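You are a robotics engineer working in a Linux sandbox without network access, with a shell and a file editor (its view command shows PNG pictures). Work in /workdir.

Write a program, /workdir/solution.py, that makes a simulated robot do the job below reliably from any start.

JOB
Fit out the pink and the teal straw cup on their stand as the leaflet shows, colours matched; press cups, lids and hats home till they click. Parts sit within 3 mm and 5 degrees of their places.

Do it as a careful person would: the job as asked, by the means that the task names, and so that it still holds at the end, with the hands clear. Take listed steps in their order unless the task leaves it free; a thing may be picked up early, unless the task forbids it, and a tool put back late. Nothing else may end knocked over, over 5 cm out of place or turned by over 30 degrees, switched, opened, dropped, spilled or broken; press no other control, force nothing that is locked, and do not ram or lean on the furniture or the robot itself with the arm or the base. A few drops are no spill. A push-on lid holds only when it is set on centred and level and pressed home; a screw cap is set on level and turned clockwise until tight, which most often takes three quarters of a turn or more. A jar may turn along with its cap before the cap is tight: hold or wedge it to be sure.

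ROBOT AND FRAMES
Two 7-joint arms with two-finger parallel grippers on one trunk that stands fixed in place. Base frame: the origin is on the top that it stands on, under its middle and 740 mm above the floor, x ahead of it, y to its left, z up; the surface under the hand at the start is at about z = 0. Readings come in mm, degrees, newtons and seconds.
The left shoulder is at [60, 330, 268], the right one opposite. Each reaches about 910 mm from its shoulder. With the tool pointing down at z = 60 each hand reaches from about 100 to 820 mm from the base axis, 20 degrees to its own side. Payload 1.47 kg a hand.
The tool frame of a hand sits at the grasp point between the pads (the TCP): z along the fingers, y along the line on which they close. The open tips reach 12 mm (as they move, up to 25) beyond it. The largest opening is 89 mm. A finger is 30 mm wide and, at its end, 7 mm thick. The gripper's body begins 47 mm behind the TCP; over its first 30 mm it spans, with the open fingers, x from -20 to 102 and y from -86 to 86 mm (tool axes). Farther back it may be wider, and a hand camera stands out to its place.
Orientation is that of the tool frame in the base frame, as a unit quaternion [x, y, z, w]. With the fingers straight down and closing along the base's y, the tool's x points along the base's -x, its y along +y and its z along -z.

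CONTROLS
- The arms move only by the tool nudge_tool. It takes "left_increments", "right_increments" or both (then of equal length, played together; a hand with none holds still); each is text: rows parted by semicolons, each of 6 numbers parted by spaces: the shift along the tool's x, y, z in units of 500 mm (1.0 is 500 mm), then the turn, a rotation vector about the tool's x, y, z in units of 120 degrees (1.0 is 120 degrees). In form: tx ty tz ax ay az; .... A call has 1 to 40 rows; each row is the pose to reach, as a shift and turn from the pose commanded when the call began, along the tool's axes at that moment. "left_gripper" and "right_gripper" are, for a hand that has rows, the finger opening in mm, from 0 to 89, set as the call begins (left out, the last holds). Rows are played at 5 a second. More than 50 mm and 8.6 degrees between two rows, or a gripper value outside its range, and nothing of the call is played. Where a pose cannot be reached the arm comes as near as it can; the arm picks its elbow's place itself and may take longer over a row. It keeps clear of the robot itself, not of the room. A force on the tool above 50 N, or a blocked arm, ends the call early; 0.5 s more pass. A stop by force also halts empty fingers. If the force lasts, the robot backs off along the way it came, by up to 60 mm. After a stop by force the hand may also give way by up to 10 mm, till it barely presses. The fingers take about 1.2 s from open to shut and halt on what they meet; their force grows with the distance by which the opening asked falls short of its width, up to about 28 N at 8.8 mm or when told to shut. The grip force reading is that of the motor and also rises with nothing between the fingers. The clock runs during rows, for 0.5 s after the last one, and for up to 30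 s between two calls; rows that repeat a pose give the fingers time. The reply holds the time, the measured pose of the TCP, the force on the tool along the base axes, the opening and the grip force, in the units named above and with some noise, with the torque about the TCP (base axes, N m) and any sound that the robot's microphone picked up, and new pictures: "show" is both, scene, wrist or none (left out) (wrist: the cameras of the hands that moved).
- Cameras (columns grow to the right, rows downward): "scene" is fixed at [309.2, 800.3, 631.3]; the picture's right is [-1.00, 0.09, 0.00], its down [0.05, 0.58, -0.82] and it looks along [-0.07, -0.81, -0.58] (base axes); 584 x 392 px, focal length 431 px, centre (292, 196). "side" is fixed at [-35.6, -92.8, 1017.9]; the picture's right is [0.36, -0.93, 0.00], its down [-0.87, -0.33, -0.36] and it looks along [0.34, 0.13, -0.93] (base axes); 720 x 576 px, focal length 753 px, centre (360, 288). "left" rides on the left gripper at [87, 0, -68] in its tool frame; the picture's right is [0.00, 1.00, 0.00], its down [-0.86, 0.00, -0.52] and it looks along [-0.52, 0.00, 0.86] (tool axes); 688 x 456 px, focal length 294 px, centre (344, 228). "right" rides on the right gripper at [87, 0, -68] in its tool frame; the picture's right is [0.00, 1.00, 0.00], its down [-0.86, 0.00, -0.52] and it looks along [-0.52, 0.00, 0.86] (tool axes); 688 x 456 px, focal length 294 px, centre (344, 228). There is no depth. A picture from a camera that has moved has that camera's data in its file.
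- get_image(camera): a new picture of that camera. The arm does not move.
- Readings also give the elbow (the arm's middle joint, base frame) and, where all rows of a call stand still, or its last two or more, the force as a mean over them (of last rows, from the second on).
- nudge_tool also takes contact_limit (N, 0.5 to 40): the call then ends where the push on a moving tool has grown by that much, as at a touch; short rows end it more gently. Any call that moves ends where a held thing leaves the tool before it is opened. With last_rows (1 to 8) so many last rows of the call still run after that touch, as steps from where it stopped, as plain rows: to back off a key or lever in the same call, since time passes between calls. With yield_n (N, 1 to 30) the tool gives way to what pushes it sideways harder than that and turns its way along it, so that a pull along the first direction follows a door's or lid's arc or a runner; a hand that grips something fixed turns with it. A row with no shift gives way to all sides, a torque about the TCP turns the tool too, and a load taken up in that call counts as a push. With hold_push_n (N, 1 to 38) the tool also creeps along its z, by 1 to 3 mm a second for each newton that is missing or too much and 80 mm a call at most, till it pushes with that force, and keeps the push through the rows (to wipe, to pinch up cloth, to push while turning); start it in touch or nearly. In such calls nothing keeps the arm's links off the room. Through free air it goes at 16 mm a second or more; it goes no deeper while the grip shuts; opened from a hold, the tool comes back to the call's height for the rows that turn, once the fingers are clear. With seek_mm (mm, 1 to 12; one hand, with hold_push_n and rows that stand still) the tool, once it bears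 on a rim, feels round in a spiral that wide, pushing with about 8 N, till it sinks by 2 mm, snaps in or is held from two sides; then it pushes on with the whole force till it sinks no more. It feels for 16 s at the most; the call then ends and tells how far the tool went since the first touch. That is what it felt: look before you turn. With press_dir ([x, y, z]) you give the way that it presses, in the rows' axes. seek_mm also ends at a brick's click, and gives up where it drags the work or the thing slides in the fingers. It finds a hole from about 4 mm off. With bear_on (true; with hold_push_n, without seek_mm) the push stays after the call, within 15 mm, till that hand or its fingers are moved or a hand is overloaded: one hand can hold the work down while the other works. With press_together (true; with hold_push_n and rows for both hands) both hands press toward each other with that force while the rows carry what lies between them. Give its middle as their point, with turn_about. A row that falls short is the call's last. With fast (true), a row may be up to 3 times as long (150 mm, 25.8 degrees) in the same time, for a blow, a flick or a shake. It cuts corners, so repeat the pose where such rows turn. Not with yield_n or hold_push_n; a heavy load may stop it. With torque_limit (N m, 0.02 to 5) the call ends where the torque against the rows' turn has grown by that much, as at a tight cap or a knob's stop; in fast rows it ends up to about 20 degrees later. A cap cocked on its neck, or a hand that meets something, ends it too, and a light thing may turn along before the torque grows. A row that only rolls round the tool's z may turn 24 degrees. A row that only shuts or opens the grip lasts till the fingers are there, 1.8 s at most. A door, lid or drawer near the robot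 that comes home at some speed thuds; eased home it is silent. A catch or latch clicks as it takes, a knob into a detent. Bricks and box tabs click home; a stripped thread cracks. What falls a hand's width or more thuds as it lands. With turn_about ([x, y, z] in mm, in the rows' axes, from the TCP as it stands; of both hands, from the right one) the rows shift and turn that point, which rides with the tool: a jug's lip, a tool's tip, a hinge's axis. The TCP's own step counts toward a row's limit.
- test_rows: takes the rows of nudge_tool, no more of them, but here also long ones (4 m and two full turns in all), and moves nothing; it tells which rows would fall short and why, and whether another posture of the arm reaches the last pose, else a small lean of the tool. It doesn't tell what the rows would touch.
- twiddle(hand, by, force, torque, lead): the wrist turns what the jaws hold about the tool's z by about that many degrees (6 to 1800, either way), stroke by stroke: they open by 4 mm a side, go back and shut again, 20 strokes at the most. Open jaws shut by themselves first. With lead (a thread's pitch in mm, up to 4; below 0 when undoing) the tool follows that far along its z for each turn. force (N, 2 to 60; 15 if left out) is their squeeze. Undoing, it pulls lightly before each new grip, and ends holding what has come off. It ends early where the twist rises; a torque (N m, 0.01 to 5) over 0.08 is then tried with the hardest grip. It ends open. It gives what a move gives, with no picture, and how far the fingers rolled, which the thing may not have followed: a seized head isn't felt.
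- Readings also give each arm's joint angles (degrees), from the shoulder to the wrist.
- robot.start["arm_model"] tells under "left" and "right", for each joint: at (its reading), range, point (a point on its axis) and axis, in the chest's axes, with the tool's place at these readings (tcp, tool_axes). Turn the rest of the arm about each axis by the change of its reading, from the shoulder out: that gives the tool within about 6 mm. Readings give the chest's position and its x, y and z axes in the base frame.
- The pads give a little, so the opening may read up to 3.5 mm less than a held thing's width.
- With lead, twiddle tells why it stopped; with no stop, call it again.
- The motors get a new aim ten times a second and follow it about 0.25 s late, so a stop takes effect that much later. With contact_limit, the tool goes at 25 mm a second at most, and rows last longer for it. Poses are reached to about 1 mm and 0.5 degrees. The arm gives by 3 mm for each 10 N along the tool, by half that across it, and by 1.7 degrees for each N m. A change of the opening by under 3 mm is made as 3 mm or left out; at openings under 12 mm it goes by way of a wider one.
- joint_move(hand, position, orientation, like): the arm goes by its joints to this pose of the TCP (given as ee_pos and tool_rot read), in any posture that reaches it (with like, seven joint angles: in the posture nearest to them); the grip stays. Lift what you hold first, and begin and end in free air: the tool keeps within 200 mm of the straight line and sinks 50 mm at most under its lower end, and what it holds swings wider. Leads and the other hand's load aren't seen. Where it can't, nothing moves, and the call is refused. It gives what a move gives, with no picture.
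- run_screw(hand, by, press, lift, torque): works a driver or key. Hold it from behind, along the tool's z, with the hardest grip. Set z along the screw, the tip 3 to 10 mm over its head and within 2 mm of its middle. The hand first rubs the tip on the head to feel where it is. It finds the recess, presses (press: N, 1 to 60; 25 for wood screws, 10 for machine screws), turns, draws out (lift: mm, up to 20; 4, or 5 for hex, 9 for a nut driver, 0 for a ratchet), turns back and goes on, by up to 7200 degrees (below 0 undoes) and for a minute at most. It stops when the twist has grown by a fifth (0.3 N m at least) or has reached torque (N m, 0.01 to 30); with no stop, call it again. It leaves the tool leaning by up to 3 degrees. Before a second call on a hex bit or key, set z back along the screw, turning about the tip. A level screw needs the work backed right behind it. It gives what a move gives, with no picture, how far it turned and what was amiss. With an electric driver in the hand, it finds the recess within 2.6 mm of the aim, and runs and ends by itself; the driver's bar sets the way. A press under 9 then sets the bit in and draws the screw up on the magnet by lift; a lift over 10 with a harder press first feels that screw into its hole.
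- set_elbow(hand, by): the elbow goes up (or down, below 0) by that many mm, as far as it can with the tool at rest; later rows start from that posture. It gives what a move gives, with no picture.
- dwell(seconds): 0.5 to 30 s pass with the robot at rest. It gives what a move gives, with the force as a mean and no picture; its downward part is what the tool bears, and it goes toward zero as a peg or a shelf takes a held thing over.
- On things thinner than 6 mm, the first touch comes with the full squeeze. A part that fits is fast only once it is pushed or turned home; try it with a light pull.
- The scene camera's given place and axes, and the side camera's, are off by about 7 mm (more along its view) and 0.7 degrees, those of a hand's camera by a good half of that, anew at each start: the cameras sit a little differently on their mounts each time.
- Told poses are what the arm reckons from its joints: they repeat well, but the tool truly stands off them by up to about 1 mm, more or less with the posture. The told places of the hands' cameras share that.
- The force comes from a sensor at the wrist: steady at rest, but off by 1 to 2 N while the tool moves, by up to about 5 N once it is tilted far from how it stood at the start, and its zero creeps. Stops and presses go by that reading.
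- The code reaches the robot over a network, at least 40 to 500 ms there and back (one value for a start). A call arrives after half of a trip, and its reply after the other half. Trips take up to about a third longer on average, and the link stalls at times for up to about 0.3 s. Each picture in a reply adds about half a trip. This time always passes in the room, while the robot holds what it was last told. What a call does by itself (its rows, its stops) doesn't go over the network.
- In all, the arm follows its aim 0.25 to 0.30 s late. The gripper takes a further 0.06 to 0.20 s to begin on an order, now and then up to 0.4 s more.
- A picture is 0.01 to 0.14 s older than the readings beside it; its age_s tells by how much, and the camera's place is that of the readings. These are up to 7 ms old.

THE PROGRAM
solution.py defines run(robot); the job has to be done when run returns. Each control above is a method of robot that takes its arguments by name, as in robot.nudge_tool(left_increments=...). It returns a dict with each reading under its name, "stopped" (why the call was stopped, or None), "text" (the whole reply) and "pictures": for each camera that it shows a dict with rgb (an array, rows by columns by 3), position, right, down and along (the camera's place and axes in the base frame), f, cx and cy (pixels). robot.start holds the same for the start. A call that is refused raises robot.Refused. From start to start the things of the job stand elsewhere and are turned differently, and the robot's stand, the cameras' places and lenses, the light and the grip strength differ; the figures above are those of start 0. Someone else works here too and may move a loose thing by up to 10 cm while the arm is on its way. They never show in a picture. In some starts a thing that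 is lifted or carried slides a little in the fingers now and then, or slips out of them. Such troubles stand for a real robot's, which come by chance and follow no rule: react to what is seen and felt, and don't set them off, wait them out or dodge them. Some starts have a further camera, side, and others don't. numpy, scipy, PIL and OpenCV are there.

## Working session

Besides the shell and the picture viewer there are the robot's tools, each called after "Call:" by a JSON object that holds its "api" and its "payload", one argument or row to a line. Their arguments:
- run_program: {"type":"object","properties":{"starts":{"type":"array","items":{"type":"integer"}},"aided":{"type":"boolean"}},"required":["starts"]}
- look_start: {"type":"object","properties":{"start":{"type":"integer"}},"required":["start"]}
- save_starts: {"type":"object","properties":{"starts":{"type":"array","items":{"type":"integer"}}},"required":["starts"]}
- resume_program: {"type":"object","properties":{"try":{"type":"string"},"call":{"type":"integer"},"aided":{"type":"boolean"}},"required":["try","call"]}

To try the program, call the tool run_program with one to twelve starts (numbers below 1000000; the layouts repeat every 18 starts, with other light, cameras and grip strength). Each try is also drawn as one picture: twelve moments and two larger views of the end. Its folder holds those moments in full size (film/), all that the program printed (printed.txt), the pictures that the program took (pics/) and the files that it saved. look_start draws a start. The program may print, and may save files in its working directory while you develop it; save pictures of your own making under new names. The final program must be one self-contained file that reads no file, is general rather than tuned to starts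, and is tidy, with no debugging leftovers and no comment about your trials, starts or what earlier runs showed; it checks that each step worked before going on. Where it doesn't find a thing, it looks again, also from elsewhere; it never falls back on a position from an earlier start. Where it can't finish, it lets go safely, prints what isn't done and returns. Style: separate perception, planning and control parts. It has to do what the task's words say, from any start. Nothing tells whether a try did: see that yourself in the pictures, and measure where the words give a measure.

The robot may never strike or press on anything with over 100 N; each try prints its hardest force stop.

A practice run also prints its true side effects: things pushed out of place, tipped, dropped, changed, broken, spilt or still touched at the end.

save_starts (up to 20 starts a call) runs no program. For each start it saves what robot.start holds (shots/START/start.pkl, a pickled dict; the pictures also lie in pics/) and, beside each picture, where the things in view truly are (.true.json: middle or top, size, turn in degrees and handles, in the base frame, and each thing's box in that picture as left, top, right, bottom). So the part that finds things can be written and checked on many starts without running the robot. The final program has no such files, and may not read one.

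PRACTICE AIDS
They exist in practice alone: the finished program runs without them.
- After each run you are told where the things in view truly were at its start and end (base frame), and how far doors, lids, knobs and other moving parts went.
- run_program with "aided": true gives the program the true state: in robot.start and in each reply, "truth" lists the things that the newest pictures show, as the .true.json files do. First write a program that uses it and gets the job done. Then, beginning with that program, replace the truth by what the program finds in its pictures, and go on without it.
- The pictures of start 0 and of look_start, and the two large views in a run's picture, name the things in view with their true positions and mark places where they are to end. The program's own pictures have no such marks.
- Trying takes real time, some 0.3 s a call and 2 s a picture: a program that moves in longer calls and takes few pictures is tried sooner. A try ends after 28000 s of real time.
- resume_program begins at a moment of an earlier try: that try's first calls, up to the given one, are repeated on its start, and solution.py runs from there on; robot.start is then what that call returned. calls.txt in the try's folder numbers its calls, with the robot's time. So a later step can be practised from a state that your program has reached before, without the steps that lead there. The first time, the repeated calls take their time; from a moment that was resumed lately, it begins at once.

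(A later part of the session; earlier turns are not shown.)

```bash
cd /workdir; cat src/80_job.py
```

```text
# =====================================================================================
# The job
# =====================================================================================

COLOURS = (PINK, TEAL)
WANTED = [('board', None)] * 2 + [(kind.name, None if kind.name == 'charm' else colour)
                                  for kind in PARTS for colour in COLOURS]
TOURS = (   # Which hand looks down from over which point.
    [('left', 380, 330), ('right', 290, -20), ('right', 400, -140), ('right', 280, -220),
     ('right', 380, -300), ('left', 280, 430), ('left', 290, 220), ('left', 400, 100)],
    [('right', 420, 30), ('right', 230, -110), ('right', 340, -200), ('right', 250, -340),
     ('right', 430, -350), ('left', 230, 90), ('left', 420, 220), ('left', 240, 330),
     ('left', 400, 470)])
WALL_MARGIN = 25.0
ATTEMPTS = 12
MOST_TURN = 115   # Degrees by which a part can be tipped over in one hold.
PRESS_FORCES = (26, 33, 38)
MOST_LEAN = 1.6   # Of a hat from the axis of its cup.


class Unfinished(Exception):
    """The job cannot be carried on."""


class Job:
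    def __init__(self, robot):
        self.robot, self.world, self.microphone = robot, World(), Microphone()
        left, right = (Arm(robot, side, self.microphone) for side in ('left', 'right'))
        self.left, self.right = Worker(self.world, left, right), Worker(self.world, right, left)
        self.workers = {'left': self.left, 'right': self.right}
        self.stand, self.stacks = None, {}
        self.tours = cycle(TOURS)

    def helper_of(self, worker):
        return self.right if worker is self.left else self.left

    def workers_near(self, point):
        """The workers that may reach for a point, the nearer first."""
        workers = [self.left, self.right] if point[1] > 20 else [self.right, self.left]
        return workers if abs(point[1]) < 260 else workers[:1]

    def holder(self):
        return next((each for each in self.workers.values() if each.arm.load is not None), None)

    def loose(self):
        """The parts that are neither fitted nor held."""
        fitted = [thing for stack in self.stacks.values() for thing in stack.values()]
        return [thing for kind in PARTS for thing in self.world.named(kind.name)
                if thing not in fitted and thing.grip is None]

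    # Finding things

    def tour(self, near=None):
        """Pictures from above: of the whole table, or of the part of it near a point."""
        stops = next(self.tours)
        if near is not None:
            nearest = sorted(stops, key=lambda stop: np.hypot(*(near[:2] - stop[1:])))[:5]
            stops = [stop for stop in stops if stop in nearest]
        views, holder = [], self.holder()
        for side, x, y in stops:
            worker = self.helper_of(holder) if holder else self.workers[side]
            try:
                worker.open_up()
                if self.stand is not None or abs(worker.other.pose[1, 3] - y) < 260:
                    self.helper_of(worker).park()
                views.append(worker.look_down(x, y))
            except NoWay:
                continue
        return views

    def survey(self):
        """Finds the room, the lenses, the stand and the parts."""
        world, links = self.world, self.right.arm.link_spheres()
        world.right_wall = min(world.right_wall, (links[:, 1] - links[:, 3]).min() - 5)
        views = [worker.arm.view(self.robot.start['pictures'][side], worker.other)
                 for side, worker in self.workers.items()]
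        fingers = [calibrate_on_fingers(view) for view in views]
        for _ in TOURS:
            views += self.tour()
            leaflet = find_leaflet(views)
            world.things = [leaflet] if leaflet else []
            central = sorted(views, key=lambda view: abs(view.camera[1, 3]))
            self.stand = find_stand(central[:3], world.things)
            if self.stand is not None:
                break
        else:
            raise Unfinished('the stand was not found')
        calibrate([self.stand], views, fingers)
        world.things.append(self.stand)
        self.stacks = {colour: {'stand': self.stand} for colour in COLOURS}
        found = self.search(views)
        calibrate([self.stand] + found, views, fingers)
        for thing in found + self.search(views):
            steady(thing)
        for _ in TOURS:
            if self.missing():
                self.review()
        wall = find_right_wall(views)
        note('wall', wall, world.right_wall)  #DEV
        if wall is not None:
            world.right_wall = min(world.right_wall, wall + WALL_MARGIN)
        world.safe_height = 125.0

    def missing(self):
        wanted = list(WANTED)
        for thing in self.world.things:
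            for want in ((thing.name, thing.colour), (thing.name, None)):
                if want in wanted:
                    wanted.remove(want)
                    break
        return wanted

    def search(self, views):
        """Looks in the views for all that the world lacks; what it finds."""
        wanted = self.missing()
        found = find_parts(wanted, views, self.world.things)
        found = [seat_board(thing, found + self.loose()) if thing.name == 'board' else thing
                 for thing in found]
        self.world.things += found
        for thing in found:
            if thing.name == 'straw':
                seat_straw(thing, self.world.named('board'))
        note('search', wanted if len(wanted) < 5 else len(wanted), *(found if len(found) < 5 else [len(found)]))  #DEV
        return found

    def review(self, near=None):
        """Looks the table over and finds again what is no longer where it was; the views."""
        views, things = self.tour(near), self.world.things
        if still_there(self.stand, views, things) is False:
            self.follow_stand(views)
        for part in self.loose():
            if still_there(part, views, things) is False:
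                things.remove(part)
        for thing in self.search(views):
            steady(thing)
        return views

    def follow_stand(self, views):
        carried_along = {thing for stack in self.stacks.values() for thing in stack.values()}
        found = find_stand(views, [each for each in self.world.things if each not in carried_along])
        if found is not None:
            still_there(found, views, [])
            motion = found.pose @ inverse(self.stand.pose)
            for thing in carried_along:
                thing.pose = motion @ thing.pose

    def lacks(self, kind, colour):
        return bool({(kind.name, colour), (kind.name, None)} & set(self.missing()))

    def inspect(self, kind, colour):
        """Views of a part's place from two sides."""
        stack, views = self.stacks[colour], []
        mouth = mouth_of(kind, colour, stack)
        for worker in sorted(self.workers.values(), key=lambda each: each.parked):
            other_eye = views[0].camera[:3, 3] if views else mouth + Z
            self.helper_of(worker).park()
            try:
                worker.open_up()
                worker.go(worker.planner.sidelong(mouth, other_eye, stack.values()))
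                views.append(worker.look())
            except NoWay:
                continue
        return views

    def look_in_place(self, kind, colour):
        """Looks whether a lost part has fallen into its place. If it sits right, it stays."""
        stack, things, clicked = self.stacks[colour], self.world.things, self.microphone.clicked
        views = self.inspect(kind, colour)
        if not views:
            return
        follow_stack(stack, views, things)
        place = place_of(kind, colour, stack)
        part = Thing(kind.name, kind.shape, place, colour)
        found = find_fallen_in(part, views, things)
        note('in place?', part, _true(part), found, clicked)  #DEV
        if found.support > (CLICKED_SUPPORT if clicked else GOOD_SUPPORT):
            things.append(part)
            if clicked or sits_right(part, nearest_turn(kind, place, part.pose)):
                stack[kind.name] = part
                square_up(stack)

    def recover(self, kind, colour):
        """Finds a part that is lost."""
        self.look_in_place(kind, colour)
        for _ in range(2 * len(TOURS)):
            if self.lacks(kind, colour):
                views = self.review()
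                strays = find_strays(self.missing(), views, self.world.things)
                note('strays', *strays)  #DEV
                self.world.things += strays
        if self.lacks(kind, colour):
            raise Unfinished(f'the {kind.name} was not found')

    def part_for(self, kind, colour):
        """The loose part for a step; of two alike, the one on that colour's side."""
        parts = [part for part in self.loose()
                 if part.name == kind.name and (part.colour == colour or kind.name == 'charm')]
        return min(parts, key=lambda part: part.pose[1, 3] * (1 if colour == PINK else -1))

    # Taking a part

    def plan_take(self, part, kind, colour, shunned):
        """Which arm takes the part and how, and whether it can bring it straight to its place.
        If not, the part is first put down anew: in a better pose, or at least on a freer spot."""
        if not kind.period:
            part.pose = level_y(part.pose)
        workers = self.workers_near(part.middle)
        places = turns_of(kind, place_of(kind, colour, self.stacks[colour]))
        options = [(worker, places, kind.entry, kind.pinches) for worker in workers]
        options += [(worker, goals, 0, kind.pinches) for worker in workers
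                    for goals in resting_places(self.world, part, worker.arm.side)]
        options += [(worker, as_it_lies(self.world, part, worker.arm.side), 0,
                     makeshift_pinches(part)) for worker in workers]
        plans = []
        for worker, goals, entry, pinches in options:
            if degrees_between(goals[:, :3, 2], part.pose[:3, 2]).min() > MOST_TURN:
                continue
            self.helper_of(worker).park()
            grasp = best_grasp([GraspPlanner(worker.planner, part, pinch, goals, entry)
                                for pinch in pinches], shunned)
            if grasp is not None:
                plans.append((worker, grasp, goals is places))
                if grasp.cost < RISKY - 4 * len(shunned):
                    break
        return min(plans, key=lambda plan: plan[1].cost, default=None)

    def make_room(self, part):
        """Looks again at a part that cannot be taken, and pushes it clear if it is low."""
        self.review(part.middle)
        if part not in self.world.things or part.middle[2] > 50:
            return
        for worker in self.workers_near(part.middle):
            self.helper_of(worker).park()
            try:
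                worker.shove(part)
            except NoWay:
                continue
            self.world.things.remove(part)
            self.review(part.middle)
            return

    def take(self, kind, colour, shunned):
        """Takes the part for a step; whether it is held so that it can be fitted."""
        part = self.part_for(kind, colour)
        plan = self.plan_take(part, kind, colour, shunned)
        if plan is None:
            self.make_room(part)
            raise NoWay(f'no way to take the {kind.name}')
        worker, grasp, direct = plan
        note_grasp(part, grasp, direct)  #DEV
        planned = part.pose
        shunned.append(grasp)
        worker.open_up(grasp.opening)
        worker.travel([grasp.way])
        views = [worker.look()]
        self.check_round(part, views)
        if not worker.arm.can_follow([grasp.way.tool, planned @ grasp.hold]):
            self.make_room(part)
            raise NoWay(f'the {part.name} is out of reach')
        worker.descend(grasp.way)
        views.append(worker.look())
        verdicts = {still_there(part, each, self.world.things) for each in (views[1:], views)}
        if False in verdicts or True not in verdicts:
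            self.review(part.middle)
            raise Mishap(f'the {part.name} is not seen where it was')
        change = twist_between(planned @ grasp.hold, part.pose @ grasp.hold)
        if np.linalg.norm(change[:3]) > 5 or np.linalg.norm(change[3:]) > np.radians(8):
            shunned.pop()
            raise Mishap(f'the {part.name} has moved')
        self.microphone.clicked = False
        worker.seize(part, grasp)
        shunned.clear()
        return direct

    def check_round(self, part, views):
        """Makes sure that the things near a part are still where the plan has them."""
        for thing in [self.stand] + self.loose():
            if (np.linalg.norm(thing.middle - part.middle) < 220
                    and still_there(thing, views, self.world.things, 0.17) is False):
                self.review(thing.middle)
                raise Mishap(f'the {thing.name} is not where it was')

    def put_down(self, worker):
        """Puts the held part down where it can be taken again."""
        arm, part = worker.arm, worker.arm.load
        self.helper_of(worker).park()
        worker.rise()
        views = [worker.look()]
        follow_slide(part, arm.pose, arm.width, worker.pinch, views, self.world.things)
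        way = worker.travel(worker.ways_to_rest())
        worker.descend(way)
        worker.check_load()
        rest = moved(way.tool @ part.grip, -Z * HOVER)
        arm.feel(moved(way.tool, -Z * (HOVER + 6)), TOUCH, 3)
        worker.let_go()
        part.pose = rest

    # Fitting it

    def deliver(self, worker, kind, colour):
        """Brings the held part to its place, fits it and lets go."""
        arm, part, stack = worker.arm, worker.arm.load, self.stacks[colour]
        self.helper_of(worker).park()
        goals = turns_of(kind, place_of(kind, colour, stack))
        way = worker.travel(worker.deliveries(goals, kind.entry))
        worker.check_load()
        view, glimpsed = worker.look(), replace(part)
        follow_slide(glimpsed, arm.pose, arm.width, worker.pinch, [view],
                     [each for each in self.world.things if each is not part])
        if still_there(replace(self.stand), [view], [each for each in self.world.things
                                                     if each is not self.stand], 0.17) is False:
            self.review(self.stand.middle)
            raise Mishap('the stand is not where it was')
        slid = (way.tool @ part.grip - way.tool @ glimpsed.grip)[2, 3]
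        worker.descend(replace(way, tool=moved(way.tool, Z * max(slid, 0))))
        watchers = self.post_watch(worker, kind, colour)
        for last_try in (False, True):
            goal = self.line_up(watchers, kind, colour)
            if worker.insert(kind, goal, last_try):
                break
        else:
            raise Mishap(f'the {kind.name} does not go in')
        worker.let_go()
        part.pose = goal
        self.check_fitted(part, colour, [each.look() for each in watchers])
        stack[kind.name] = part
        square_up(stack)

    def post_watch(self, worker, kind, colour):
        """Sends the free hand to look at a fit from the side; the workers that see it then."""
        stack, helper, arm = self.stacks[colour], self.helper_of(worker), worker.arm
        depth = 0 if arm.load is None else kind.entry + HOVER
        arm.stroke = np.linspace(-depth, max((worker.high_pose() - arm.aim)[2, 3], 50 - depth), 5)
        try:
            helper.open_up()
            helper.go(helper.planner.sidelong(mouth_of(kind, colour, stack),
                                              (arm.pose @ CAMERA_MOUNT)[:3, 3], stack.values()))
            return [worker, helper]
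        except NoWay:
            return [worker]
        finally:
            arm.stroke = (0,)

    def line_up(self, watchers, kind, colour):
        """Sees the held part and its mate together and brings it over its goal; that goal."""
        worker, stack = watchers[0], self.stacks[colour]
        arm, part = worker.arm, worker.arm.load
        for _ in range(3):
            views = [each.look() for each in watchers]
            worker.check_load()
            if not see_together(part, arm.pose, arm.width, worker.pinch, stack, views,
                                self.world.things):
                raise Mishap(f'the {kind.name} and its place are not as expected')
            goal = nearest_turn(kind, place_of(kind, colour, stack), part.pose)
            error = twist_between(part.pose, goal @ shift(z=kind.entry + HOVER))
            if np.linalg.norm(error[3:]) > np.radians(12):
                raise Mishap(f'the {kind.name} is held askew')
            if np.linalg.norm(error[:2]) < 4 and np.linalg.norm(error[3:]) < np.radians(3):
                break
            arm.glide(worker.tool_for(goal, kind.entry + HOVER), 8)
        return goal

    def check_fitted(self, part, colour, views):
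        """Raises a Mishap unless the views show the part at its place. One that has clicked
        only has to be seen there."""
        kind, stack, clicked = KINDS[part.name], self.stacks[colour], self.microphone.clicked
        follow_stack(stack, views, self.world.things)
        part.pose = place = nearest_turn(kind, place_of(kind, colour, stack), part.pose)
        found = find_fitted(part, views, self.world.things)
        note('result', part, _true(part), 'off', _tw(place, part.pose), found)  #DEV
        if found.refutes(CLICKED_SUPPORT if clicked else LEAST_SUPPORT):
            raise Mishap(f'the {kind.name} is not seen at its place')
        if not clicked and not sits_right(part, place):
            raise Mishap(f'the {kind.name} does not sit right')

    def press_home(self, kind, colour, force, turns=range(0, 360, 15)):
        """Presses a fitted part from above, with the nearest hand that can; that worker."""
        stack = self.stacks[colour]
        place = upright_place(kind, stack)
        for worker in sorted(self.workers.values(), key=lambda each: each.parked):
            self.helper_of(worker).park()
            try:
                worker.poise(kind, place, np.array(turns))
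            except NoWay:
                continue
            follow_stack(stack, [worker.look()], self.world.things)
            worker.press(kind, upright_place(kind, stack), force)
            return worker
        raise NoWay(f'no way to press the {kind.name}')

    def make_click(self, kind, colour):
        """Presses a part harder and harder till it clicks. If it never does, it is not fitted."""
        for force in PRESS_FORCES:
            if not self.microphone.clicked:
                self.press_home(kind, colour, force)
        if not self.microphone.clicked:
            del self.stacks[colour][kind.name]
            raise Mishap(f'the {kind.name} does not click')

    def straighten(self, colour):
        """Stands a leaning straw up. A pinch on its hat, from the side that it leans to,
        brings both onto the cup's axis."""
        stack, hat = self.stacks[colour], KINDS['hat']
        for tries_left in range(3, -1, -1):
            x, y, _ = stack['hat'].middle - stack['lid'].middle
            note('lean', round(x, 1), round(y, 1), _true(stack['hat']), _true(stack['lid']))  #DEV
            if np.hypot(x, y) < MOST_LEAN:
                return
            if not tries_left:
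                break
            turns = np.degrees(np.arctan2(y, x)) + np.array([90, 270, 78, 102, 258, 282])
            worker = self.press_home(hat, colour, 0, turns)
            views = [each.look() for each in self.post_watch(worker, hat, colour)]
            follow_stack(stack, views, self.world.things)
            stack['hat'].pose = upright_place(hat, stack)
            find_fitted(stack['hat'], views, self.world.things)
        print(f'The {COLOUR_NAMES[colour]} hat stays {np.hypot(x, y):.1f} mm off its axis.')

    # The steps

    def step(self, kind, colour):
        """Fits one part, looking and trying again after a mishap."""
        stack, shunned, failed_deliveries = self.stacks[colour], [], 0
        self.microphone.clicked, reason = False, f'the {kind.name} could not be taken well'
        for _ in range(ATTEMPTS):
            try:
                self.notice_slip()
                if self.lacks(kind, colour):
                    self.recover(kind, colour)
                if kind.name not in stack:
                    if self.holder() is None:
                        failed_deliveries = 0 if self.take(kind, colour, shunned) else 2
                    if failed_deliveries >= 2:
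                        self.put_down(self.holder())
                        continue
                    failed_deliveries += 1
                    self.deliver(self.holder(), kind, colour)
                if kind.purchase:
                    self.make_click(kind, colour)
                if kind.name == 'hat':
                    self.straighten(colour)
                return
            except (Mishap, NoWay, self.robot.Refused) as trouble:
                note('TROUBLE', repr(trouble))  #DEV
                reason = trouble
        raise Unfinished(reason)

    def notice_slip(self):
        """A part that has left the fingers is lost."""
        worker = self.holder()
        if worker is not None and not worker.still_holds():
            self.world.things.remove(worker.arm.load)
            worker.forget_load()

    def clear_away(self):
        """Puts down what is held and takes the hands away from the work."""
        for worker in sorted(self.workers.values(), key=lambda each: each.arm.load is None):
            try:
                if worker.arm.load is not None and worker.still_holds():
                    self.put_down(worker)
                worker.park()
            except Exception as trouble:
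                note_trace()  #DEV
                print(f'While clearing away: {trouble}.')

    def work(self):
        steps = list(product(PARTS, COLOURS))
        try:
            self.survey()
            while steps:
                self.step(*steps[0])
                steps.pop(0)
        except Exception as trouble:
            note_trace()  #DEV
            left = ', '.join(f'{COLOUR_NAMES[colour]} {kind.name}' for kind, colour in steps)
            print(f'Stopped: {trouble}. Not done: {left}.')
        self.clear_away()


def run(robot):
    robot = Recorder(robot)  #DEV
    if guarded(Job(robot).work): return  #DEV
    Job(robot).work()
```

```bash
cd /workdir; cat src/47_tracking.py; cat tlean.py
```

```text
# =====================================================================================
# Perception: keeping track of things
# =====================================================================================

STRAW_PIVOT = Z * 110   # Where a fitted straw passes through the lid.


def steady(thing):
    """A thing that seems to rest nearly on an end or on its side does so exactly, and none
    sinks into the table or a board."""
    axis = thing.pose[:3, 2]
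    for rest in (Z, -Z, unit(axis * [1, 1, 0])):
        if thing.name != 'straw' and degrees_between(axis, rest) < 3:
            thing.pose = aligned(thing.pose, rest, thing.shape.middle)
    for level in (0, BOARD_TOP):
        if 0 < level - thing.underside < 2.5:
            thing.pose = moved(thing.pose, Z * (level - thing.underside))


def resting_belief(thing):
    if thing.name in ('stand', 'board'):
        return belief(thing, 3, 0.3, 0.05, 2)
    upright = abs(thing.pose[2, 2]) > 0.999
    yaw = 0.1 if upright and not KINDS[thing.name].period else 6
    return belief(thing, 3, 0.3 if upright else 0.8, 0.15 if upright else 2, yaw,
                  pivot=thing.shape.middle)


def tell_ends(boot, views, others):
    """A boot has the same outline from both ends, but seen aslant only the closed end is evenly
    lit. Turns the model over if near views clearly show its other end."""
    disc = np.vstack([shifts_round(radius, 24)[:, :3, 3] for radius in (8, 15, 20, 24)])
    doubt = 0.0
    for view in views:
        eye = apply(inverse(boot.pose), [view.camera[:3, 3]])[0] - BOOT.middle
        points = apply(boot.pose, disc + BOOT.middle * (1 + np.sign(eye[2])))
        seen = view.inside(view.project(points)[0], 3) & ~view.hidden(points, others)
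        if seen.mean() < 0.6 or np.linalg.norm(eye) > 300:
            continue
        light = np.log(view.sample(view.rgb.max(2), points[None, seen])[0] + 10)
        plane = np.c_[disc[seen, :2], np.ones(seen.sum())]
        shades = light - plane @ np.linalg.lstsq(plane, light, rcond=None)[0]
        unevenness, slant = np.ptp(np.percentile(shades, (8, 92))), degrees_between(eye, Z)
        if 28 < slant < 62:
            doubt += 0.18 - unevenness
        elif slant > 118:
            doubt += unevenness - 0.36
    if doubt > 0:
        note('boot turned over', boot, doubt)  #DEV
        boot.pose = turned_over(boot, BOOT.middle[2]) @ boot.pose


def still_there(thing, views, things, least=FIRM_SUPPORT):
    """Whether the views show a thing about where it was, None if they cannot tell.
    If they show it well, its pose is brought up to date."""
    views = views_of(thing.middle, views, 3)
    if not views:
        return None
    others, trial = [each for each in things if each is not thing], replace(thing)
    found = fit_widely(resting_belief(trial), reversals(trial), views, others)
    if found.refutes(GOOD_SUPPORT):
        trial = replace(thing)
        found = fit_widely(resting_belief(trial), shifts_round(5), views, others)
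    note('still', thing, trial, found)  #DEV
    if found.count < ENOUGH_EDGES:
        return None
    if found.support > FIRM_SUPPORT:
        thing.pose = trial.pose
        if thing.name == 'boot':
            tell_ends(thing, views, others)
        steady(thing)
    return not found.refutes(least)


def pad_contact(grip, pinch):
    """The point of a held part that lies between the middles of the pads."""
    middle = apply(inverse(grip @ pinch.frame), [Z * (tip_depth(pinch.width) - 12)])[0]
    return apply(pinch.frame, [Z * np.clip(middle[2], pinch.bottom, pinch.top)])[0]


def width_between_pads(part, tool, opening):
    """How far apart a part at its pose would keep the pads."""
    x, y, z = apply(inverse(tool) @ part.pose, part.shape.edges.point).T
    tip = tip_depth(opening)
    between = y[(np.abs(x) < PAD_HALF_WIDTH + 1) & (z < tip + 1) & (z > tip - PAD_LENGTH)]
    return np.ptp(between) if len(between) else 0.0


def held_belief(part, tool, pinch):
    """The pads fix a held part across themselves; along them it may have slid and turned."""
    return belief(part, (2, 0.5), 2, (0.7, 3), 0.7, tool[:3, :3], pad_contact(part.grip, pinch),
                  spin=3 if KINDS[part.name].period else 0)


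def follow_slide(part, tool, opening, pinch, views, things):
    """Finds a held part in the fingers, also if it has slid there."""
    others = [each for each in things if each is not part]
    pivot = tool @ shift(*apply(part.grip, [pad_contact(part.grip, pinch)])[0])
    lean, best = min(11, 400 / part.shape.reach), None
    favour = 1.04 if len(views) > 1 else 1.25
    for leans in ((0,), (-lean, lean), lean * np.array([-4, -3, -2, 2, 3, 4])):
        trial = replace(part)
        motions = [pivot @ shift(aside, 0, deeper) @ turn(Y, degrees) @ inverse(pivot)
                   for aside, deeper, degrees in product((-6, 0, 6), (-6, 0, 6, 12), leans)]
        found = fit_widely(held_belief(trial, tool, pinch), motions + reversals(trial), views,
                           others, favour,
                           lambda slid: width_between_pads(slid, tool, opening) > opening - 1.2)
        if best is None or found.merit > favour * best[0].merit:
            best = found, trial.pose
        if best[0].support > 0.55:
            break
    note('held', _tw(part.pose, best[1]), best[0], _true(trial))  #DEV
    if best[0].support > FIRM_SUPPORT:
        part.pose = best[1]
        if part.name == 'boot':
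            tell_ends(part, views, others)
        part.grip = inverse(tool) @ part.pose


def stack_beliefs(stack):
    """Beliefs in the things that carry the next part. stack maps names to the stand and to the
    parts fitted on one of its seats."""
    beliefs = [belief(stack['stand'], 1.5, 0.3, 0.05, 1)]
    column = [stack[name] for name in ('boot', 'cup', 'lid') if name in stack]
    if column:
        beliefs.append(replace(belief(column[0], 1.5, 0.3, 0.1, 0.1), riders=column[1:]))
    if 'straw' in stack:
        upright = replace(stack['straw'], pose=aligned(stack['straw'].pose, Z, STRAW_PIVOT))
        beliefs.append(replace(belief(upright, 0.6, 0.3, 1.0, 0.1, pivot=STRAW_PIVOT),
                               thing=stack['straw']))
    return beliefs


def follow_stack(stack, views, things):
    """Finds the fitted parts again, which have some play, and aligns the views with them."""
    square_up(stack)
    for expected in stack_beliefs(stack)[1:]:
        fit_widely(expected, shifts_round(2.2), views, things)
    fit(stack_beliefs(stack), views, things, keep_shifts=True)


def see_together(part, tool, opening, pinch, stack, views, things):
    """Finds a held part and the stack under it; whether the views bear both out."""
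    follow_stack(stack, views, things)
    follow_slide(part, tool, opening, pinch, views, things)
    before = part.pose  #DEV
    fits = fit([held_belief(part, tool, pinch), *stack_beliefs(stack)], views, things, (3, 2, 1.5))
    note_lineup(part, before, stack, fits)  #DEV
    part.grip = inverse(tool) @ part.pose
    return not any(each.refutes(0.25) for each in fits)


def find_fitted(part, views, things):
    """Finds a part near the place where it was fitted; its fit."""
    kind = KINDS[part.name]
    expected = belief(part, 1.5, 2, 0.8, 3 if kind.period else 0.1,
                      pivot=STRAW_PIVOT * (kind.name == 'straw'))
    motions = [shift(z=3), shift(z=6), *shifts_round(2), *shifts_round(5, 8)]
    return fit_widely(expected, motions, views, things)


def find_fallen_in(part, views, things):
    """Finds a part near its place, where it may have fallen turned any way; its fit."""
    centre = part.pose @ shift(*part.shape.middle)
    turns = centre @ turn(Z, np.arange(12, KINDS[part.name].period, 12)) @ inverse(centre)
    if len(turns):
        fit_widely(belief(part, 1.5, 2, 0.8, 6), turns, views, things)
    return find_fitted(part, views, things)


def sits_right(part, place):
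    mouth = shift(*STRAW_PIVOT * (part.name == 'straw'))
    error = twist_between(place @ mouth, part.pose @ mouth)
    return (np.linalg.norm(error[:2]) < 4.5 and error[2] < 4
            and np.degrees(np.abs(error[3:]).max()) < 4)


def square_up(stack):
    """Puts the fitted parts at the heights, and on the axes, that their fits allow."""
    stand = stack['stand']
    stand.pose = shift(*stand.pose[:2, 3]) @ turn(Z, heading(stand.pose))
    for name, part in stack.items():
        kind = KINDS[name]
        if name in ('cup', 'lid'):
            part.pose = moved(part.pose, stack[kind.mate].pose[:3, 3] - part.pose[:3, 3])
        if name == 'straw':
            part.pose = moved(part.pose, stack['lid'].middle - apply(part.pose, [STRAW_PIVOT])[0])
        elif name != 'hat':
            part.pose = aligned(part.pose, Z)
        if kind.mate:
            part.pose = moved(part.pose, Z * (STAND_TOP + kind.seat - part.pose[2, 3]))
from tline import *
M.note_lineup=lambda *a:0; M.note=lambda *a:0
def lean_cases():
    for d in sorted(glob.glob('runs/0[23][038]_start*')):
        run=d[5:]; _,R=run_views(run)
        for m in re.finditer(r'#(\d+) lean (\S+) (\S+) true \[(.*?)\] t(\d+) \S+ true \[(.*?)\]',open(d+'/dev.txt').read()):
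            c=int(m[1]); cs=[k for k in R if c-4<=k<=c]
            h,l=(np.array(x.split(','),float) for x in (m[4],m[6]))
            yield run,cs,np.array([float(m[2]),float(m[3])]),(h-l)[:2],h
def load(run,cs,h):
    vs=[get_view(run,c) for c in cs]; things=vs[0][1]; views=[v for v,_ in vs]
    S=stacks_of(things); col=min(COLOURS,key=lambda c:np.linalg.norm((S[c]['lid'].middle-h)[:2]))
    S[col]['hat']=pick(things,'hat',col); S[col]['hat'].grip=None
    return S[col],views,things,col
def find_lean(stack,views,things,col,tilt=2.0):
    straw,hat=stack['straw'],stack['hat']
    follow_stack(stack,views,things)
    straw.pose=aligned(straw.pose,Z,STRAW_PIVOT); hat.pose=straw.pose@shift(z=KINDS['hat'].seat-KINDS['straw'].seat)
    pivot=straw.pose@shift(*STRAW_PIVOT)
    b=replace(belief(straw,0.6,0.3,tilt,0.1,pivot=STRAW_PIVOT),riders=[hat])
    leans=[pivot@turn(Z,a)@turn(X,2.5)@turn(Z,-a)@inverse(pivot) for a in range(0,360,60)]
    fit_widely(b,leans,views,things)
    f=fit(stack_beliefs(stack)[:2]+[b],views,things,(3,2,1.5))
    return (hat.middle-stack['lid'].middle)[:2],f
if __name__=='__main__':
  E=[]
  for run,cs,old,true,h in list(lean_cases())[int(sys.argv[1])::2]:
    st,views,things,col=load(run,cs,h)
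    new,f=find_lean(st,views,things,col)
    e=np.linalg.norm(old-true),np.linalg.norm(new-true); E.append(e)
    if max(e)>1.5: print(run,cs,'true',true,'old',old,'new',new.round(1),[round(x.support,2) for x in f],[(v.camera[:3,3]-h).round() for v in views],flush=True)
  E=np.array(E); print(len(E),np.sqrt((E**2).mean(0)).round(2),E.max(0).round(1))
```

```bash
cd /workdir; cat src/40_perception.py; cat src/20_parts.py
```

```text
# =====================================================================================
# Perception: pictures, and the fitting of models to their edges
# =====================================================================================

TINT = np.array([0.58, -1.0, 0.42], np.float32)   # Above 0 on pink, below on teal, 0 on wood.
TINT_SIGNS = {PINK: 1.0, TEAL: -1.0}
LENS_SPREADS = np.r_[3.0, 3.0, 6.0, np.full(3, np.radians(0.35))]
VIEW_SPREADS = np.r_[np.full(3, 0.4), np.full(3, np.radians(0.08))]


@dataclass(eq=False)
class Lens:
    """What is known of a hand camera: its true pose in its told frame, and its colour cast."""
    error: np.ndarray = field(default_factory=lambda: np.eye(4))
    gains: np.ndarray = None


def grey_gains(rgb):
    """Gains that make the picture's pale surfaces neutral."""
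    pixels = rgb[::4, ::4].reshape(-1, 3).astype(np.float32)
    pixels = pixels[(pixels.min(1) > 70) & (pixels.max(1) < 245)]
    shares = pixels / pixels.mean(1, keepdims=True)
    cast = np.ones(3, np.float32)
    for tolerance in (0.2, 0.12, 0.08):
        pale = np.abs(shares - cast).max(1) < tolerance
        cast = np.median(shares[pale], axis=0) if pale.any() else cast
    return 1 / cast


def screened(points, eye, spheres):
    """Which points lie behind, or nearly behind, one of the spheres."""
    offsets = spheres[:, :3] - points[:, None]
    along = np.einsum('nki,ni->nk', offsets, unit(eye - points))
    nearest = np.clip(along, 0, np.linalg.norm(eye - points, axis=1)[:, None])
    aside = np.einsum('nki,nki->nk', offsets, offsets) - nearest * (2 * along - nearest)
    return (aside < (spheres[:, 3] + 2.0) ** 2).any(1)


class View:
    """A picture from a hand camera, with the pose of that hand. screens are the spheres of
    the robot that may be in the way."""

    def __init__(self, picture, lens, tool, screens):
        self.told = tool @ CAMERA_MOUNT
        self.focal, self.centre = picture['f'], np.array([picture['cx'], picture['cy']]) - 0.5
        self.lens, self.tool, self.screens = lens, tool, screens
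        if lens.gains is None:
            lens.gains = grey_gains(picture['rgb'])
        self.rgb = cv2.GaussianBlur(picture['rgb'] * lens.gains, (0, 0), 0.55)
        self.size = np.array(self.rgb.shape[1::-1])

    @property
    def camera(self):
        return self.told @ self.lens.error

    def project(self, points):
        """Pixels and depths."""
        camera = self.camera
        local = (points - camera[:3, 3]) @ camera[:3, :3]
        depth = np.maximum(local[..., 2], 1e-3)
        return self.centre + self.focal * local[..., :2] / depth[..., None], depth

    def sample(self, image, points):
        """The values of an image, laid over this picture, at a grid of points; NaN outside."""
        return cv2.remap(image, self.project(points)[0].astype(np.float32), None,
                         cv2.INTER_LINEAR, borderValue=np.nan)

    def inside(self, pixels, margin=0.0):
        return ((pixels >= margin) & (pixels <= self.size - 1 - margin)).all(-1)

    def hidden(self, points, things):
        """Which points the robot or the things hide."""
        eye = self.camera[:3, 3]
        to_eye, lengths = unit(eye - points), np.linalg.norm(eye - points, axis=1)
        hidden = screened(points, eye, self.screens)
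        for thing in things:
            back = inverse(thing.pose)
            starts, ways = apply(back, points), to_eye @ back[:3, :3].T
            ways[np.abs(ways) < 1e-9] = 1e-9
            walls = (np.array([thing.shape.low, thing.shape.high])[:, None] - starts) / ways
            enter = np.maximum(walls.min(0).max(1), 0.8)
            leave = np.minimum(walls.max(0).min(1), lengths)
            rays = np.flatnonzero((enter < leave) & ~hidden)
            travel = enter[rays]
            while len(rays):
                gap = thing.shape.distance(starts[rays] + ways[rays] * travel[:, None])
                hidden[rays[gap < -0.25]] = True
                travel = travel + np.maximum(gap, 0) + 1.2
                going = (gap >= -0.25) & (travel < leave[rays])
                rays, travel = rays[going], travel[going]
        return hidden


@dataclass
class Contour:
    """The edge points of a thing that a view shows, and what lies on their two sides."""
    view: View
    thing: Thing
    points: np.ndarray      # In the thing's frame.
    across: np.ndarray      # In the picture, toward the inner side.
    inner: np.ndarray
    outer: np.ndarray       # -1 where the background shows.
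    shade: np.ndarray       # 1 where the inner side is the brighter, -1 where the darker.


def contour_of(thing, view, things, spacing=3.0):
    edges, pose = thing.shape.edges, thing.pose
    eye = apply(inverse(pose), [view.camera[:3, 3]])[0]
    facing = np.einsum('nki,ni->nk', edges.normals, unit(eye - edges.point))
    rises = edges.normals @ pose[2, :3]
    first = np.where((facing > 0).all(1), rises.argmax(1), facing.argmax(1))
    rows = np.arange(len(first))
    inner, outer = edges.materials[rows, first], edges.materials[rows, 1 - first]
    convex = np.sum(edges.normals[:, 0] * edges.inward[:, 1], axis=1) < 1e-6
    silhouette = (facing.max(1) > 0) & (facing.min(1) <= 0) & convex
    crease = (facing.min(1) > 0.1) & ((inner != outer) | (np.ptp(rises, axis=1) > 0.55))
    pixels, depth = view.project(apply(pose, edges.point))
    chosen = np.flatnonzero((silhouette | crease) & view.inside(pixels, 5) & (depth > 20))
    ahead = view.project(apply(pose, edges.point[chosen] + 0.1 * edges.tangent[chosen]))[0]
    ahead -= pixels[chosen]
    across = unit(ahead[:, ::-1] * [1, -1])
    toward = np.where(silhouette[chosen, None], -edges.normals[chosen].sum(1),
                      edges.inward[chosen, first[chosen]])
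    beside = view.project(apply(pose, edges.point[chosen] + 0.1 * unit(toward)))[0] - pixels[chosen]
    across *= np.sign(np.sum(across * beside, axis=1))[:, None]
    drawn_out = np.linalg.norm(ahead, axis=1) * depth[chosen] / view.focal > 0.025
    chosen, across = chosen[drawn_out], across[drawn_out]
    cells = np.c_[np.floor(pixels[chosen] / spacing), np.round(across)]
    sparse = np.unique(cells, axis=0, return_index=True)[1]
    chosen, across = chosen[sparse], across[sparse]
    seen = ~view.hidden(apply(pose, edges.point[chosen]), things)
    chosen, across = chosen[seen], across[seen]
    inner, outer = (np.where(side == PAINT, thing.colour or WHITE, side) for side in (inner, outer))
    shade = np.where(crease | (rises[rows, first] > 0.5), 1.0, -1.0)
    return Contour(view, thing, edges.point[chosen], across, inner[chosen],
                   np.where(silhouette & (outer != HOLLOW), -1, outer)[chosen], shade[chosen])


def tint_sign(materials, colour):
    signs = np.select([materials == PINK, materials == TEAL], [1.0, -1.0], 0.0)
    return np.where(materials == GLITTER, TINT_SIGNS.get(colour, 0.0), signs)[:, None]


def edge_strengths(contour, colours):
    """How well each place on the search lines looks like the edge that the model has there."""
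    slopes = colours[:, 4:] - colours[:, :-4]
    slopes = (slopes[:, 1:-1] + colours[:, 4:-2] - colours[:, 2:-4]) / 1.6
    outside, inside = colours[:, :-6], colours[:, 6:]
    scale = colours.mean((1, 2))[:, None] + 25
    tint_slope, light_slope = slopes @ TINT / scale, slopes.mean(-1) / scale
    any_slope = np.linalg.norm(slopes, axis=-1) / scale / np.sqrt(3)
    inner_sign = tint_sign(contour.inner, contour.thing.colour)
    outer_sign = tint_sign(contour.outer, contour.thing.colour)
    tinted_inside, tinted_outside = (
        ramp(inner_sign * (side @ TINT) / (side.mean(-1) + 15), 0, 0.3)
        for side in (inside, outside))
    colour_edge = np.sign(inner_sign - outer_sign) * tint_slope
    shading = contour.shade[:, None] * light_slope * tinted_inside * tinted_outside ** 2
    inner, outer = contour.inner[:, None], contour.outer[:, None]
    whiteness = (inside.min(-1) / (inside.max(-1) + 1)) ** 2
    return np.select(
        [(inner_sign != 0) & (inner == outer), (inner == GLITTER) & (outer < 0),
         (inner_sign != 0) & (outer < 0), inner_sign != outer_sign,
         (inner == WHITE) & (contour.shade[:, None] > 0), inner == WHITE, inner == BLACK,
         outer == HOLLOW, inner == HOLLOW],
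        [1.2 * shading, np.maximum(colour_edge, 0) + 0.4 * any_slope,
         np.maximum(colour_edge * tinted_inside, 1.2 * shading), colour_edge,
         np.where(light_slope > 0, any_slope, 0) * whiteness, 0.6 * any_slope * whiteness,
         -light_slope * (outer < 0) * (inside.max(-1) < 75), light_slope, 0 * light_slope],
        0.7 * any_slope)


def find_edges(contour, reach):
    """Where the picture has each edge, within reach pixels of the model's, and how clearly."""
    view = contour.view
    pixels = view.project(apply(contour.thing.pose, contour.points))[0]
    steps = np.arange(-np.ceil(2 * reach) - 4, np.ceil(2 * reach) + 5) / 2
    lines = pixels[:, None] + steps[:, None] * contour.across[:, None]
    along = contour.across[:, None, ::-1] * [1, -1]
    colours = np.mean([cv2.remap(view.rgb, (lines + side * along).astype(np.float32), None,
                                 cv2.INTER_LINEAR, borderMode=cv2.BORDER_REPLICATE)
                       for side in (-1.2, 0, 1.2)], axis=0)
    strengths = edge_strengths(contour, colours)
    before, here, after = strengths[:, :-2], strengths[:, 1:-1], strengths[:, 2:]
    steps = steps[4:-4]
    peaks = np.where((here >= before) & (here > after), np.clip(here, 0, None), 0)
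    rows = np.arange(len(pixels))
    best = (np.sqrt(peaks) * np.exp(-0.7 * (steps / reach) ** 2)).argmax(1)
    before, here, after = before[rows, best], here[rows, best], after[rows, best]
    offsets = steps[best] + 0.25 * (before - after) / np.minimum(before - 2 * here + after, -1e-6)
    clearness = np.clip((peaks[rows, best] - 0.025) / 0.12, 0, 1)
    return pixels + np.where(clearness > 0, offsets, 0)[:, None] * contour.across, clearness


@dataclass
class Belief:
    """Where a thing is expected, and how firmly: the inverse covariance of its twist."""
    thing: Thing
    pose: np.ndarray
    firmness: np.ndarray
    views: list = None      # The only views to look for it in, if not in all.
    riders: tuple = ()      # Things that are fixed to it.


def belief(thing, across=10.0, up=10.0, tilt=10.0, yaw=10.0, axes=np.eye(3), pivot=(0, 0, 0),
           spin=0.0):
    """A belief in a thing's present pose, with spreads in mm and degrees along the given axes.
    It turns about the pivot, a point of its own, and by spin about its own z besides."""
    spreads = np.r_[np.broadcast_to(across, 2), up, np.radians([*np.broadcast_to(tilt, 2), yaw])]
    own_spin = np.r_[0, 0, 0, thing.pose[:3, 2] * np.radians(spin)]
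    modes = np.c_[np.kron(np.eye(2), axes) * spreads, own_spin]
    modes[:3] += np.cross(thing.pose[:3, :3] @ pivot, modes[3:].T).T
    return Belief(thing, thing.pose, np.linalg.inv(modes @ modes.T))


@dataclass
class Fit:
    """The share of a thing's expected edges that were found, their count and its covariance."""
    support: float
    count: int
    covariance: np.ndarray

    @property
    def merit(self):
        return self.support * self.count ** 0.3

    def refutes(self, least):
        """Whether many edges should have shown, and no more than this share did."""
        return self.count >= ENOUGH_EDGES and self.support <= least


ENOUGH_EDGES = 40
EDGE_NOISE = 0.7    # In pixels.


def edge_rates(contour, found, origin):
    """The distances from the model's edges to those found, and their rates of change
    with a twist of the thing about the origin and with a twist of the lens."""
    view, points = contour.view, apply(contour.thing.pose, contour.points)
    pixels, depth = view.project(points)
    slant = np.sum(contour.across * (pixels - view.centre), axis=1)
    local = np.c_[view.focal * contour.across, -slant] / depth[:, None]
    pull = local @ view.camera[:3, :3].T
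    return (np.sum((found - pixels) * contour.across, axis=1),
            np.c_[pull, np.cross(points - origin, pull)],
            -np.c_[local, np.cross(apply(inverse(view.camera), points), local)])


def fit(beliefs, views, others=(), reaches=(6, 4, 2.5, 1.5, 1.5), lenses=(), keep_shifts=False):
    """Moves the things, and the given lenses, till the models' edges lie on the pictures'.
    Each view may shift a little, since the arms know their poses only so well."""
    things = [each.thing for each in beliefs]
    carriers = {thing: each.thing for each in beliefs for thing in (each.thing, *each.riders)}
    mounts = {thing: inverse(carrier.pose) @ thing.pose for thing, carrier in carriers.items()}
    scene = list(dict.fromkeys([*carriers, *others]))
    copies = {view: copy(view) for each in beliefs for view in each.views or views}
    items = [*things, *lenses, *copies.values()]
    slots = {item: np.arange(6 * k, 6 * k + 6) for k, item in enumerate(items)}
    for reach in reaches:
        contours = [contour_of(thing, copies[view], scene) for each in beliefs
                    for thing in (each.thing, *each.riders) for view in each.views or views]
        matches = [(each, *find_edges(each, reach)) for each in contours if len(each.points)]
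        for width in (0.8 * reach, 0.5 * reach, 0.4 * reach):
            priors = [(each.thing, each.firmness, twist_between(each.thing.pose, each.pose))
                      for each in beliefs]
            priors += [(lens, np.diag(LENS_SPREADS ** -2), twist_between(lens.error, np.eye(4)))
                       for lens in lenses]
            priors += [(shifted, np.diag(VIEW_SPREADS ** -2),
                        twist_between(np.eye(4), inverse(shifted.told) @ view.told))
                       for view, shifted in copies.items()]
            matrix, vector, tallies = normal_equations(priors, matches, width, slots, carriers)
            step = np.linalg.solve(matrix, vector)
            poses = {thing: twisted(thing.pose, step[slots[thing]]) for thing in things}
            for thing, carrier in carriers.items():
                thing.pose = twisted(poses[carrier] @ mounts[thing], np.zeros(6))
            for lens in lenses:
                lens.error = lens.error @ twisted(np.eye(4), step[slots[lens]])
            for shifted in copies.values():
                shifted.told = shifted.told @ twisted(np.eye(4), step[slots[shifted]])
    if keep_shifts:
        for view, shifted in copies.items():
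            view.told = shifted.told
    covariance = np.linalg.inv(matrix)
    return [Fit(tallies[thing][0] / max(tallies[thing][1], 1), int(tallies[thing][1]),
                covariance[np.ix_(slots[thing], slots[thing])]) for thing in things]


def fit_widely(expected, motions, views, others, favour=1.04, possible=None):
    """Fits a thing from where it is expected and from where each motion would bring it.
    It is left at the best possible result, with some favour for the first."""
    things = (expected.thing, *expected.riders)
    starts, results = [thing.pose for thing in things], []
    for motion in (np.eye(4), *motions):
        for thing, start in zip(things, starts):
            thing.pose = motion @ start
        found = fit([replace(expected, pose=motion @ expected.pose)], views, others,
                    (6, 4, 2.5, 1.5))[0]
        if not results or possible is None or possible(expected.thing):
            results.append((found.merit * (1 if results else favour), found,
                            [thing.pose for thing in things]))
    best = max(results, key=lambda result: result[0])
    _, found, poses = best if best[1].count > ENOUGH_EDGES / 2 else results[0]
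    for thing, pose in zip(things, poses):
        thing.pose = pose
    return found


def shifts_round(radius, count=6):
    """Level shifts to all sides."""
    angles = np.arange(count) * 2 * np.pi / count
    return pose_of(position=radius * np.c_[np.cos(angles), np.sin(angles), 0 * angles])


def normal_equations(priors, matches, width, slots, carriers):
    """One robust least-squares step, and for each thing its edges found and expected."""
    matrix, vector = np.zeros((6 * len(slots),) * 2), np.zeros(6 * len(slots))
    for item, firmness, pull in priors:
        matrix[np.ix_(slots[item], slots[item])] += firmness
        vector[slots[item]] += firmness @ pull
    tallies = {thing: np.zeros(2) for thing in carriers.values()}
    for contour, found, clearness in matches:
        thing = carriers[contour.thing]
        misses, rates, view_rates = edge_rates(contour, found, thing.pose[:3, 3])
        index = np.concatenate([slots[item] for item in (thing, contour.view, contour.view.lens)
                                if item in slots])
        rates = np.hstack([rates, view_rates, view_rates])[:, :len(index)]
        weights = clearness / (1 + (misses / width) ** 2) ** 2 / EDGE_NOISE ** 2
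        matrix[np.ix_(index, index)] += rates.T @ (rates * weights[:, None])
        vector[index] += rates.T @ (misses * weights)
        tallies[thing] += clearness @ np.exp(-(misses / 1.1) ** 2), len(misses)
    return matrix, vector, tallies

# =====================================================================================
# Models. A part's origin is the middle of its underside, its z axis points up when fitted.
# =====================================================================================

PAINT, WHITE, STEEL, GLITTER, WOOD, BLACK, PINK, TEAL, HOLLOW = range(9)
COLOUR_NAMES = {PINK: 'pink', TEAL: 'teal'}


def made_of(material, *corners):
    return [(*corner, material) for corner in corners]


def snowflake_outline():
    half_arm = [(9.1, 1.7), (13.05, 1.7), (16.35, 5.65), (17.7, 4.4), (15.4, 1.7), (20.9, 1.7)]
    arm = [(x, -y) for x, y in half_arm] + half_arm[::-1] + [(8.03, 4.64)]
    return np.vstack([apply(turn(Z, 60 * k), np.c_[arm, np.zeros(len(arm))])[:, :2]
                      for k in range(6)])


def handle(side):
    spine = [(28, 52), (45.3, 51.5), (51.7, 45), (52.2, 32), (51.8, 18.3), (43.2, 5), (41.5, 2.5)]
    return Rod([(side * x, z) for x, z in spine], 4.2, PAINT)


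BOOT = Shape(Lathe(made_of(PAINT, (0, 0), (29, 0), (29.9, 25.8), (28.2, 25.8), (27.3, 5.0),
                           (0, 5.0))))
CUP = Shape(Lathe(made_of(STEEL, (0, 0)) + made_of(GLITTER, (26.8, 0))
                  + made_of(STEEL, (26.8, 96.3), (23.9, 96.4), (23.9, 114.8))
                  + made_of(HOLLOW, (22.2, 114.8), (22.2, 9.6), (0, 9.6))))
FILLED_CUP = cylinder(23.9, 0, 114.8, STEEL)
RING = Shape(tube(24.85, 28.95, 46.1, 57, PAINT), handle(1), handle(-1))
LID = Shape(Lathe(made_of(PAINT, (4.5, 0), (21.5, 0), (21.5, 7.6), (28.4, 7.6), (28.4, 16.2),
                          (26.8, 17.9), (6.2, 17.9), (4.5, 14))))
STRAW = Shape(Lathe(made_of(WHITE, (0, 0), (2.8, 0), (3.75, 5)) + made_of(PAINT, (3.75, 12))
                    + made_of(BLACK, (3.75, 165), (0, 165)), sides=24))
CHARM = Shape(Prism(snowflake_outline(), 0, 7.8, WHITE), spacing=1.5)
HAT = Shape(Lathe(made_of(WHITE, (4.9, 0), (9.55, 0), (9.55, 6.2))
                  + made_of(PAINT, (8.65, 6.2), (8.5, 10), (7.8, 14), (6.55, 17.3), (4.4, 20.1))
                  + made_of(WHITE, (1.9, 21.4), (3.15, 22.8), (3.5, 24.5), (2.9, 26.3),
                            (1.5, 27.5), (0, 27.9))
                  + made_of(PAINT, (0, 10), (4.3, 10)), sides=32), spacing=1.5)

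STAND_TOP = 15.5
SEAT_OFFSETS = {PINK: -68.0, TEAL: 68.0}
STAND = Shape(block((-119.8, 119.8), (-54.8, 54.8), (0, STAND_TOP), WHITE),
              *(tube(31.35, 34.85, STAND_TOP, 25, colour, (x, 0, 0))
                for colour, x in SEAT_OFFSETS.items()))
BOARD_TOP, LID_TOP = 8.0, 145.7
LID_RIM = 12.6   # The middle of a lid's flange.


def parts_board(side):
    """A board with a post for the ring, a holder for the straw and a peg for the charm."""
    post = made_of(WOOD, (0, 8), (16, 8), (16, 54), (28, 54), (28, 58), (22.3, 58), (22.3, 63),
                   (0, 63))
    return Shape(block((-124.6, 124.6), (-124.6, 124.6), (0, BOARD_TOP), WOOD),
                 Lathe(post, (85, 50 * side, 0)), tube(4.6, 12, 8, 50, WOOD, (90, -90 * side, 0)),
                 cylinder(7, 8, 17, WOOD, (-90, 0, 0)))


BOARDS = {PINK: parts_board(1), TEAL: parts_board(-1)}

LEAFLET_LEAN = 62.0
LEAFLET = Shape(block((0, 300), (-210, 210), (-1, 0), WHITE), spacing=6.0)


@dataclass(eq=False)
class Pinch:
    """A stretch of a part, along the z axis of a frame on it, that the pads can close on from
    these azimuths. It touches each pad along two lines if it has a spread. A makeshift one
    only serves to move the part as it lies."""
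    width: float
    bottom: float
    top: float
    azimuths: tuple = tuple(range(0, 360, 15))
    frame: np.ndarray = field(default_factory=shift)
    cost: float = 0.0
    spread: float = 0.0
    makeshift: bool = False


@dataclass(frozen=True)
class Purchase:
    """Where the finger tips go to press a part home: the height on the part, and the opening.
    If they grip, that is the width which they close on."""
    height: float
    opening: float
    grips: bool


@dataclass(eq=False)
class Kind:
    """A kind of thing. rests are the tilts about x that it may lie at, each with the height
    of its lowest point; period is the turn about z after which it looks the same, 0 if any.
    A part goes onto its mate. Its seat is its height over the stand's top when it is fitted,
    entry how far it travels from the mouth of its fit to there. One that clicks has a purchase."""
    name: str
    shape: Shape
    rests: tuple
    period: float = 0.0
    pinches: tuple = ()
    mate: str = None
    seat: float = 0.0
    entry: float = 0.0
    purchase: Purchase = None


LOOSE = 4.0   # Between the table and the top of a board.
PARTS = (
    Kind('boot', BOOT, ((0, LOOSE), (90, LOOSE)), 0, (Pinch(59.6, 12, 25.8),),
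         'stand', seat=0.5, entry=9.0),
    Kind('cup', CUP, ((0, LOOSE), (90, LOOSE)), 0, (Pinch(53.6, 40, 96),),
         'boot', seat=5.4, entry=21.0, purchase=Purchase(98, 47.8, grips=True)),
    Kind('ring', RING, ((0, 8), (58, LOOSE), (180, LOOSE)), 180,
         (Pinch(57.9, 46.1, 57, (0, 180)),
          Pinch(57.9, 46.1, 57, (-40, -25, 25, 40, 140, 155, 205, 220), cost=1.5),
          *(Pinch(8.4, 19, 44, (-90, 0, 90, 180), shift(x), cost=6) for x in (-52, 52))),
         'cup', seat=56.2, entry=18.0),
    Kind('lid', LID, ((0, LOOSE), (90, LOOSE), (180, LOOSE)), 0, (Pinch(56.8, 7.6, 16.2),),
         'cup', seat=112.3, entry=7.6, purchase=Purchase(17.9, 30, grips=False)),
    Kind('straw', STRAW, ((0, 8), (90, LOOSE)), 0,
         (Pinch(8, 128, 165), Pinch(8, 55, 105, cost=4)),
         'lid', seat=15.0, entry=115.0),
    Kind('charm', CHARM, ((0, 17), (0, LOOSE)), 60,
         (Pinch(37.9, 0, 7.8, tuple(range(0, 360, 60)), spread=9),
          Pinch(41.8, 0, 7.8, tuple(range(30, 360, 60)), cost=5)),
         'straw', seat=130.2, entry=50.0),
    Kind('hat', HAT, ((0, LOOSE), (70, LOOSE), (106, LOOSE)), 0, (Pinch(19, 0, 6.2),),
         'straw', seat=169.7, entry=10.0, purchase=Purchase(-2, 19, grips=True)))
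KINDS = {kind.name: kind for kind in (*PARTS, Kind('stand', STAND, ((0, 0),), 360),
                                      Kind('board', BOARDS[PINK], ((0, 0),), 90))}
```

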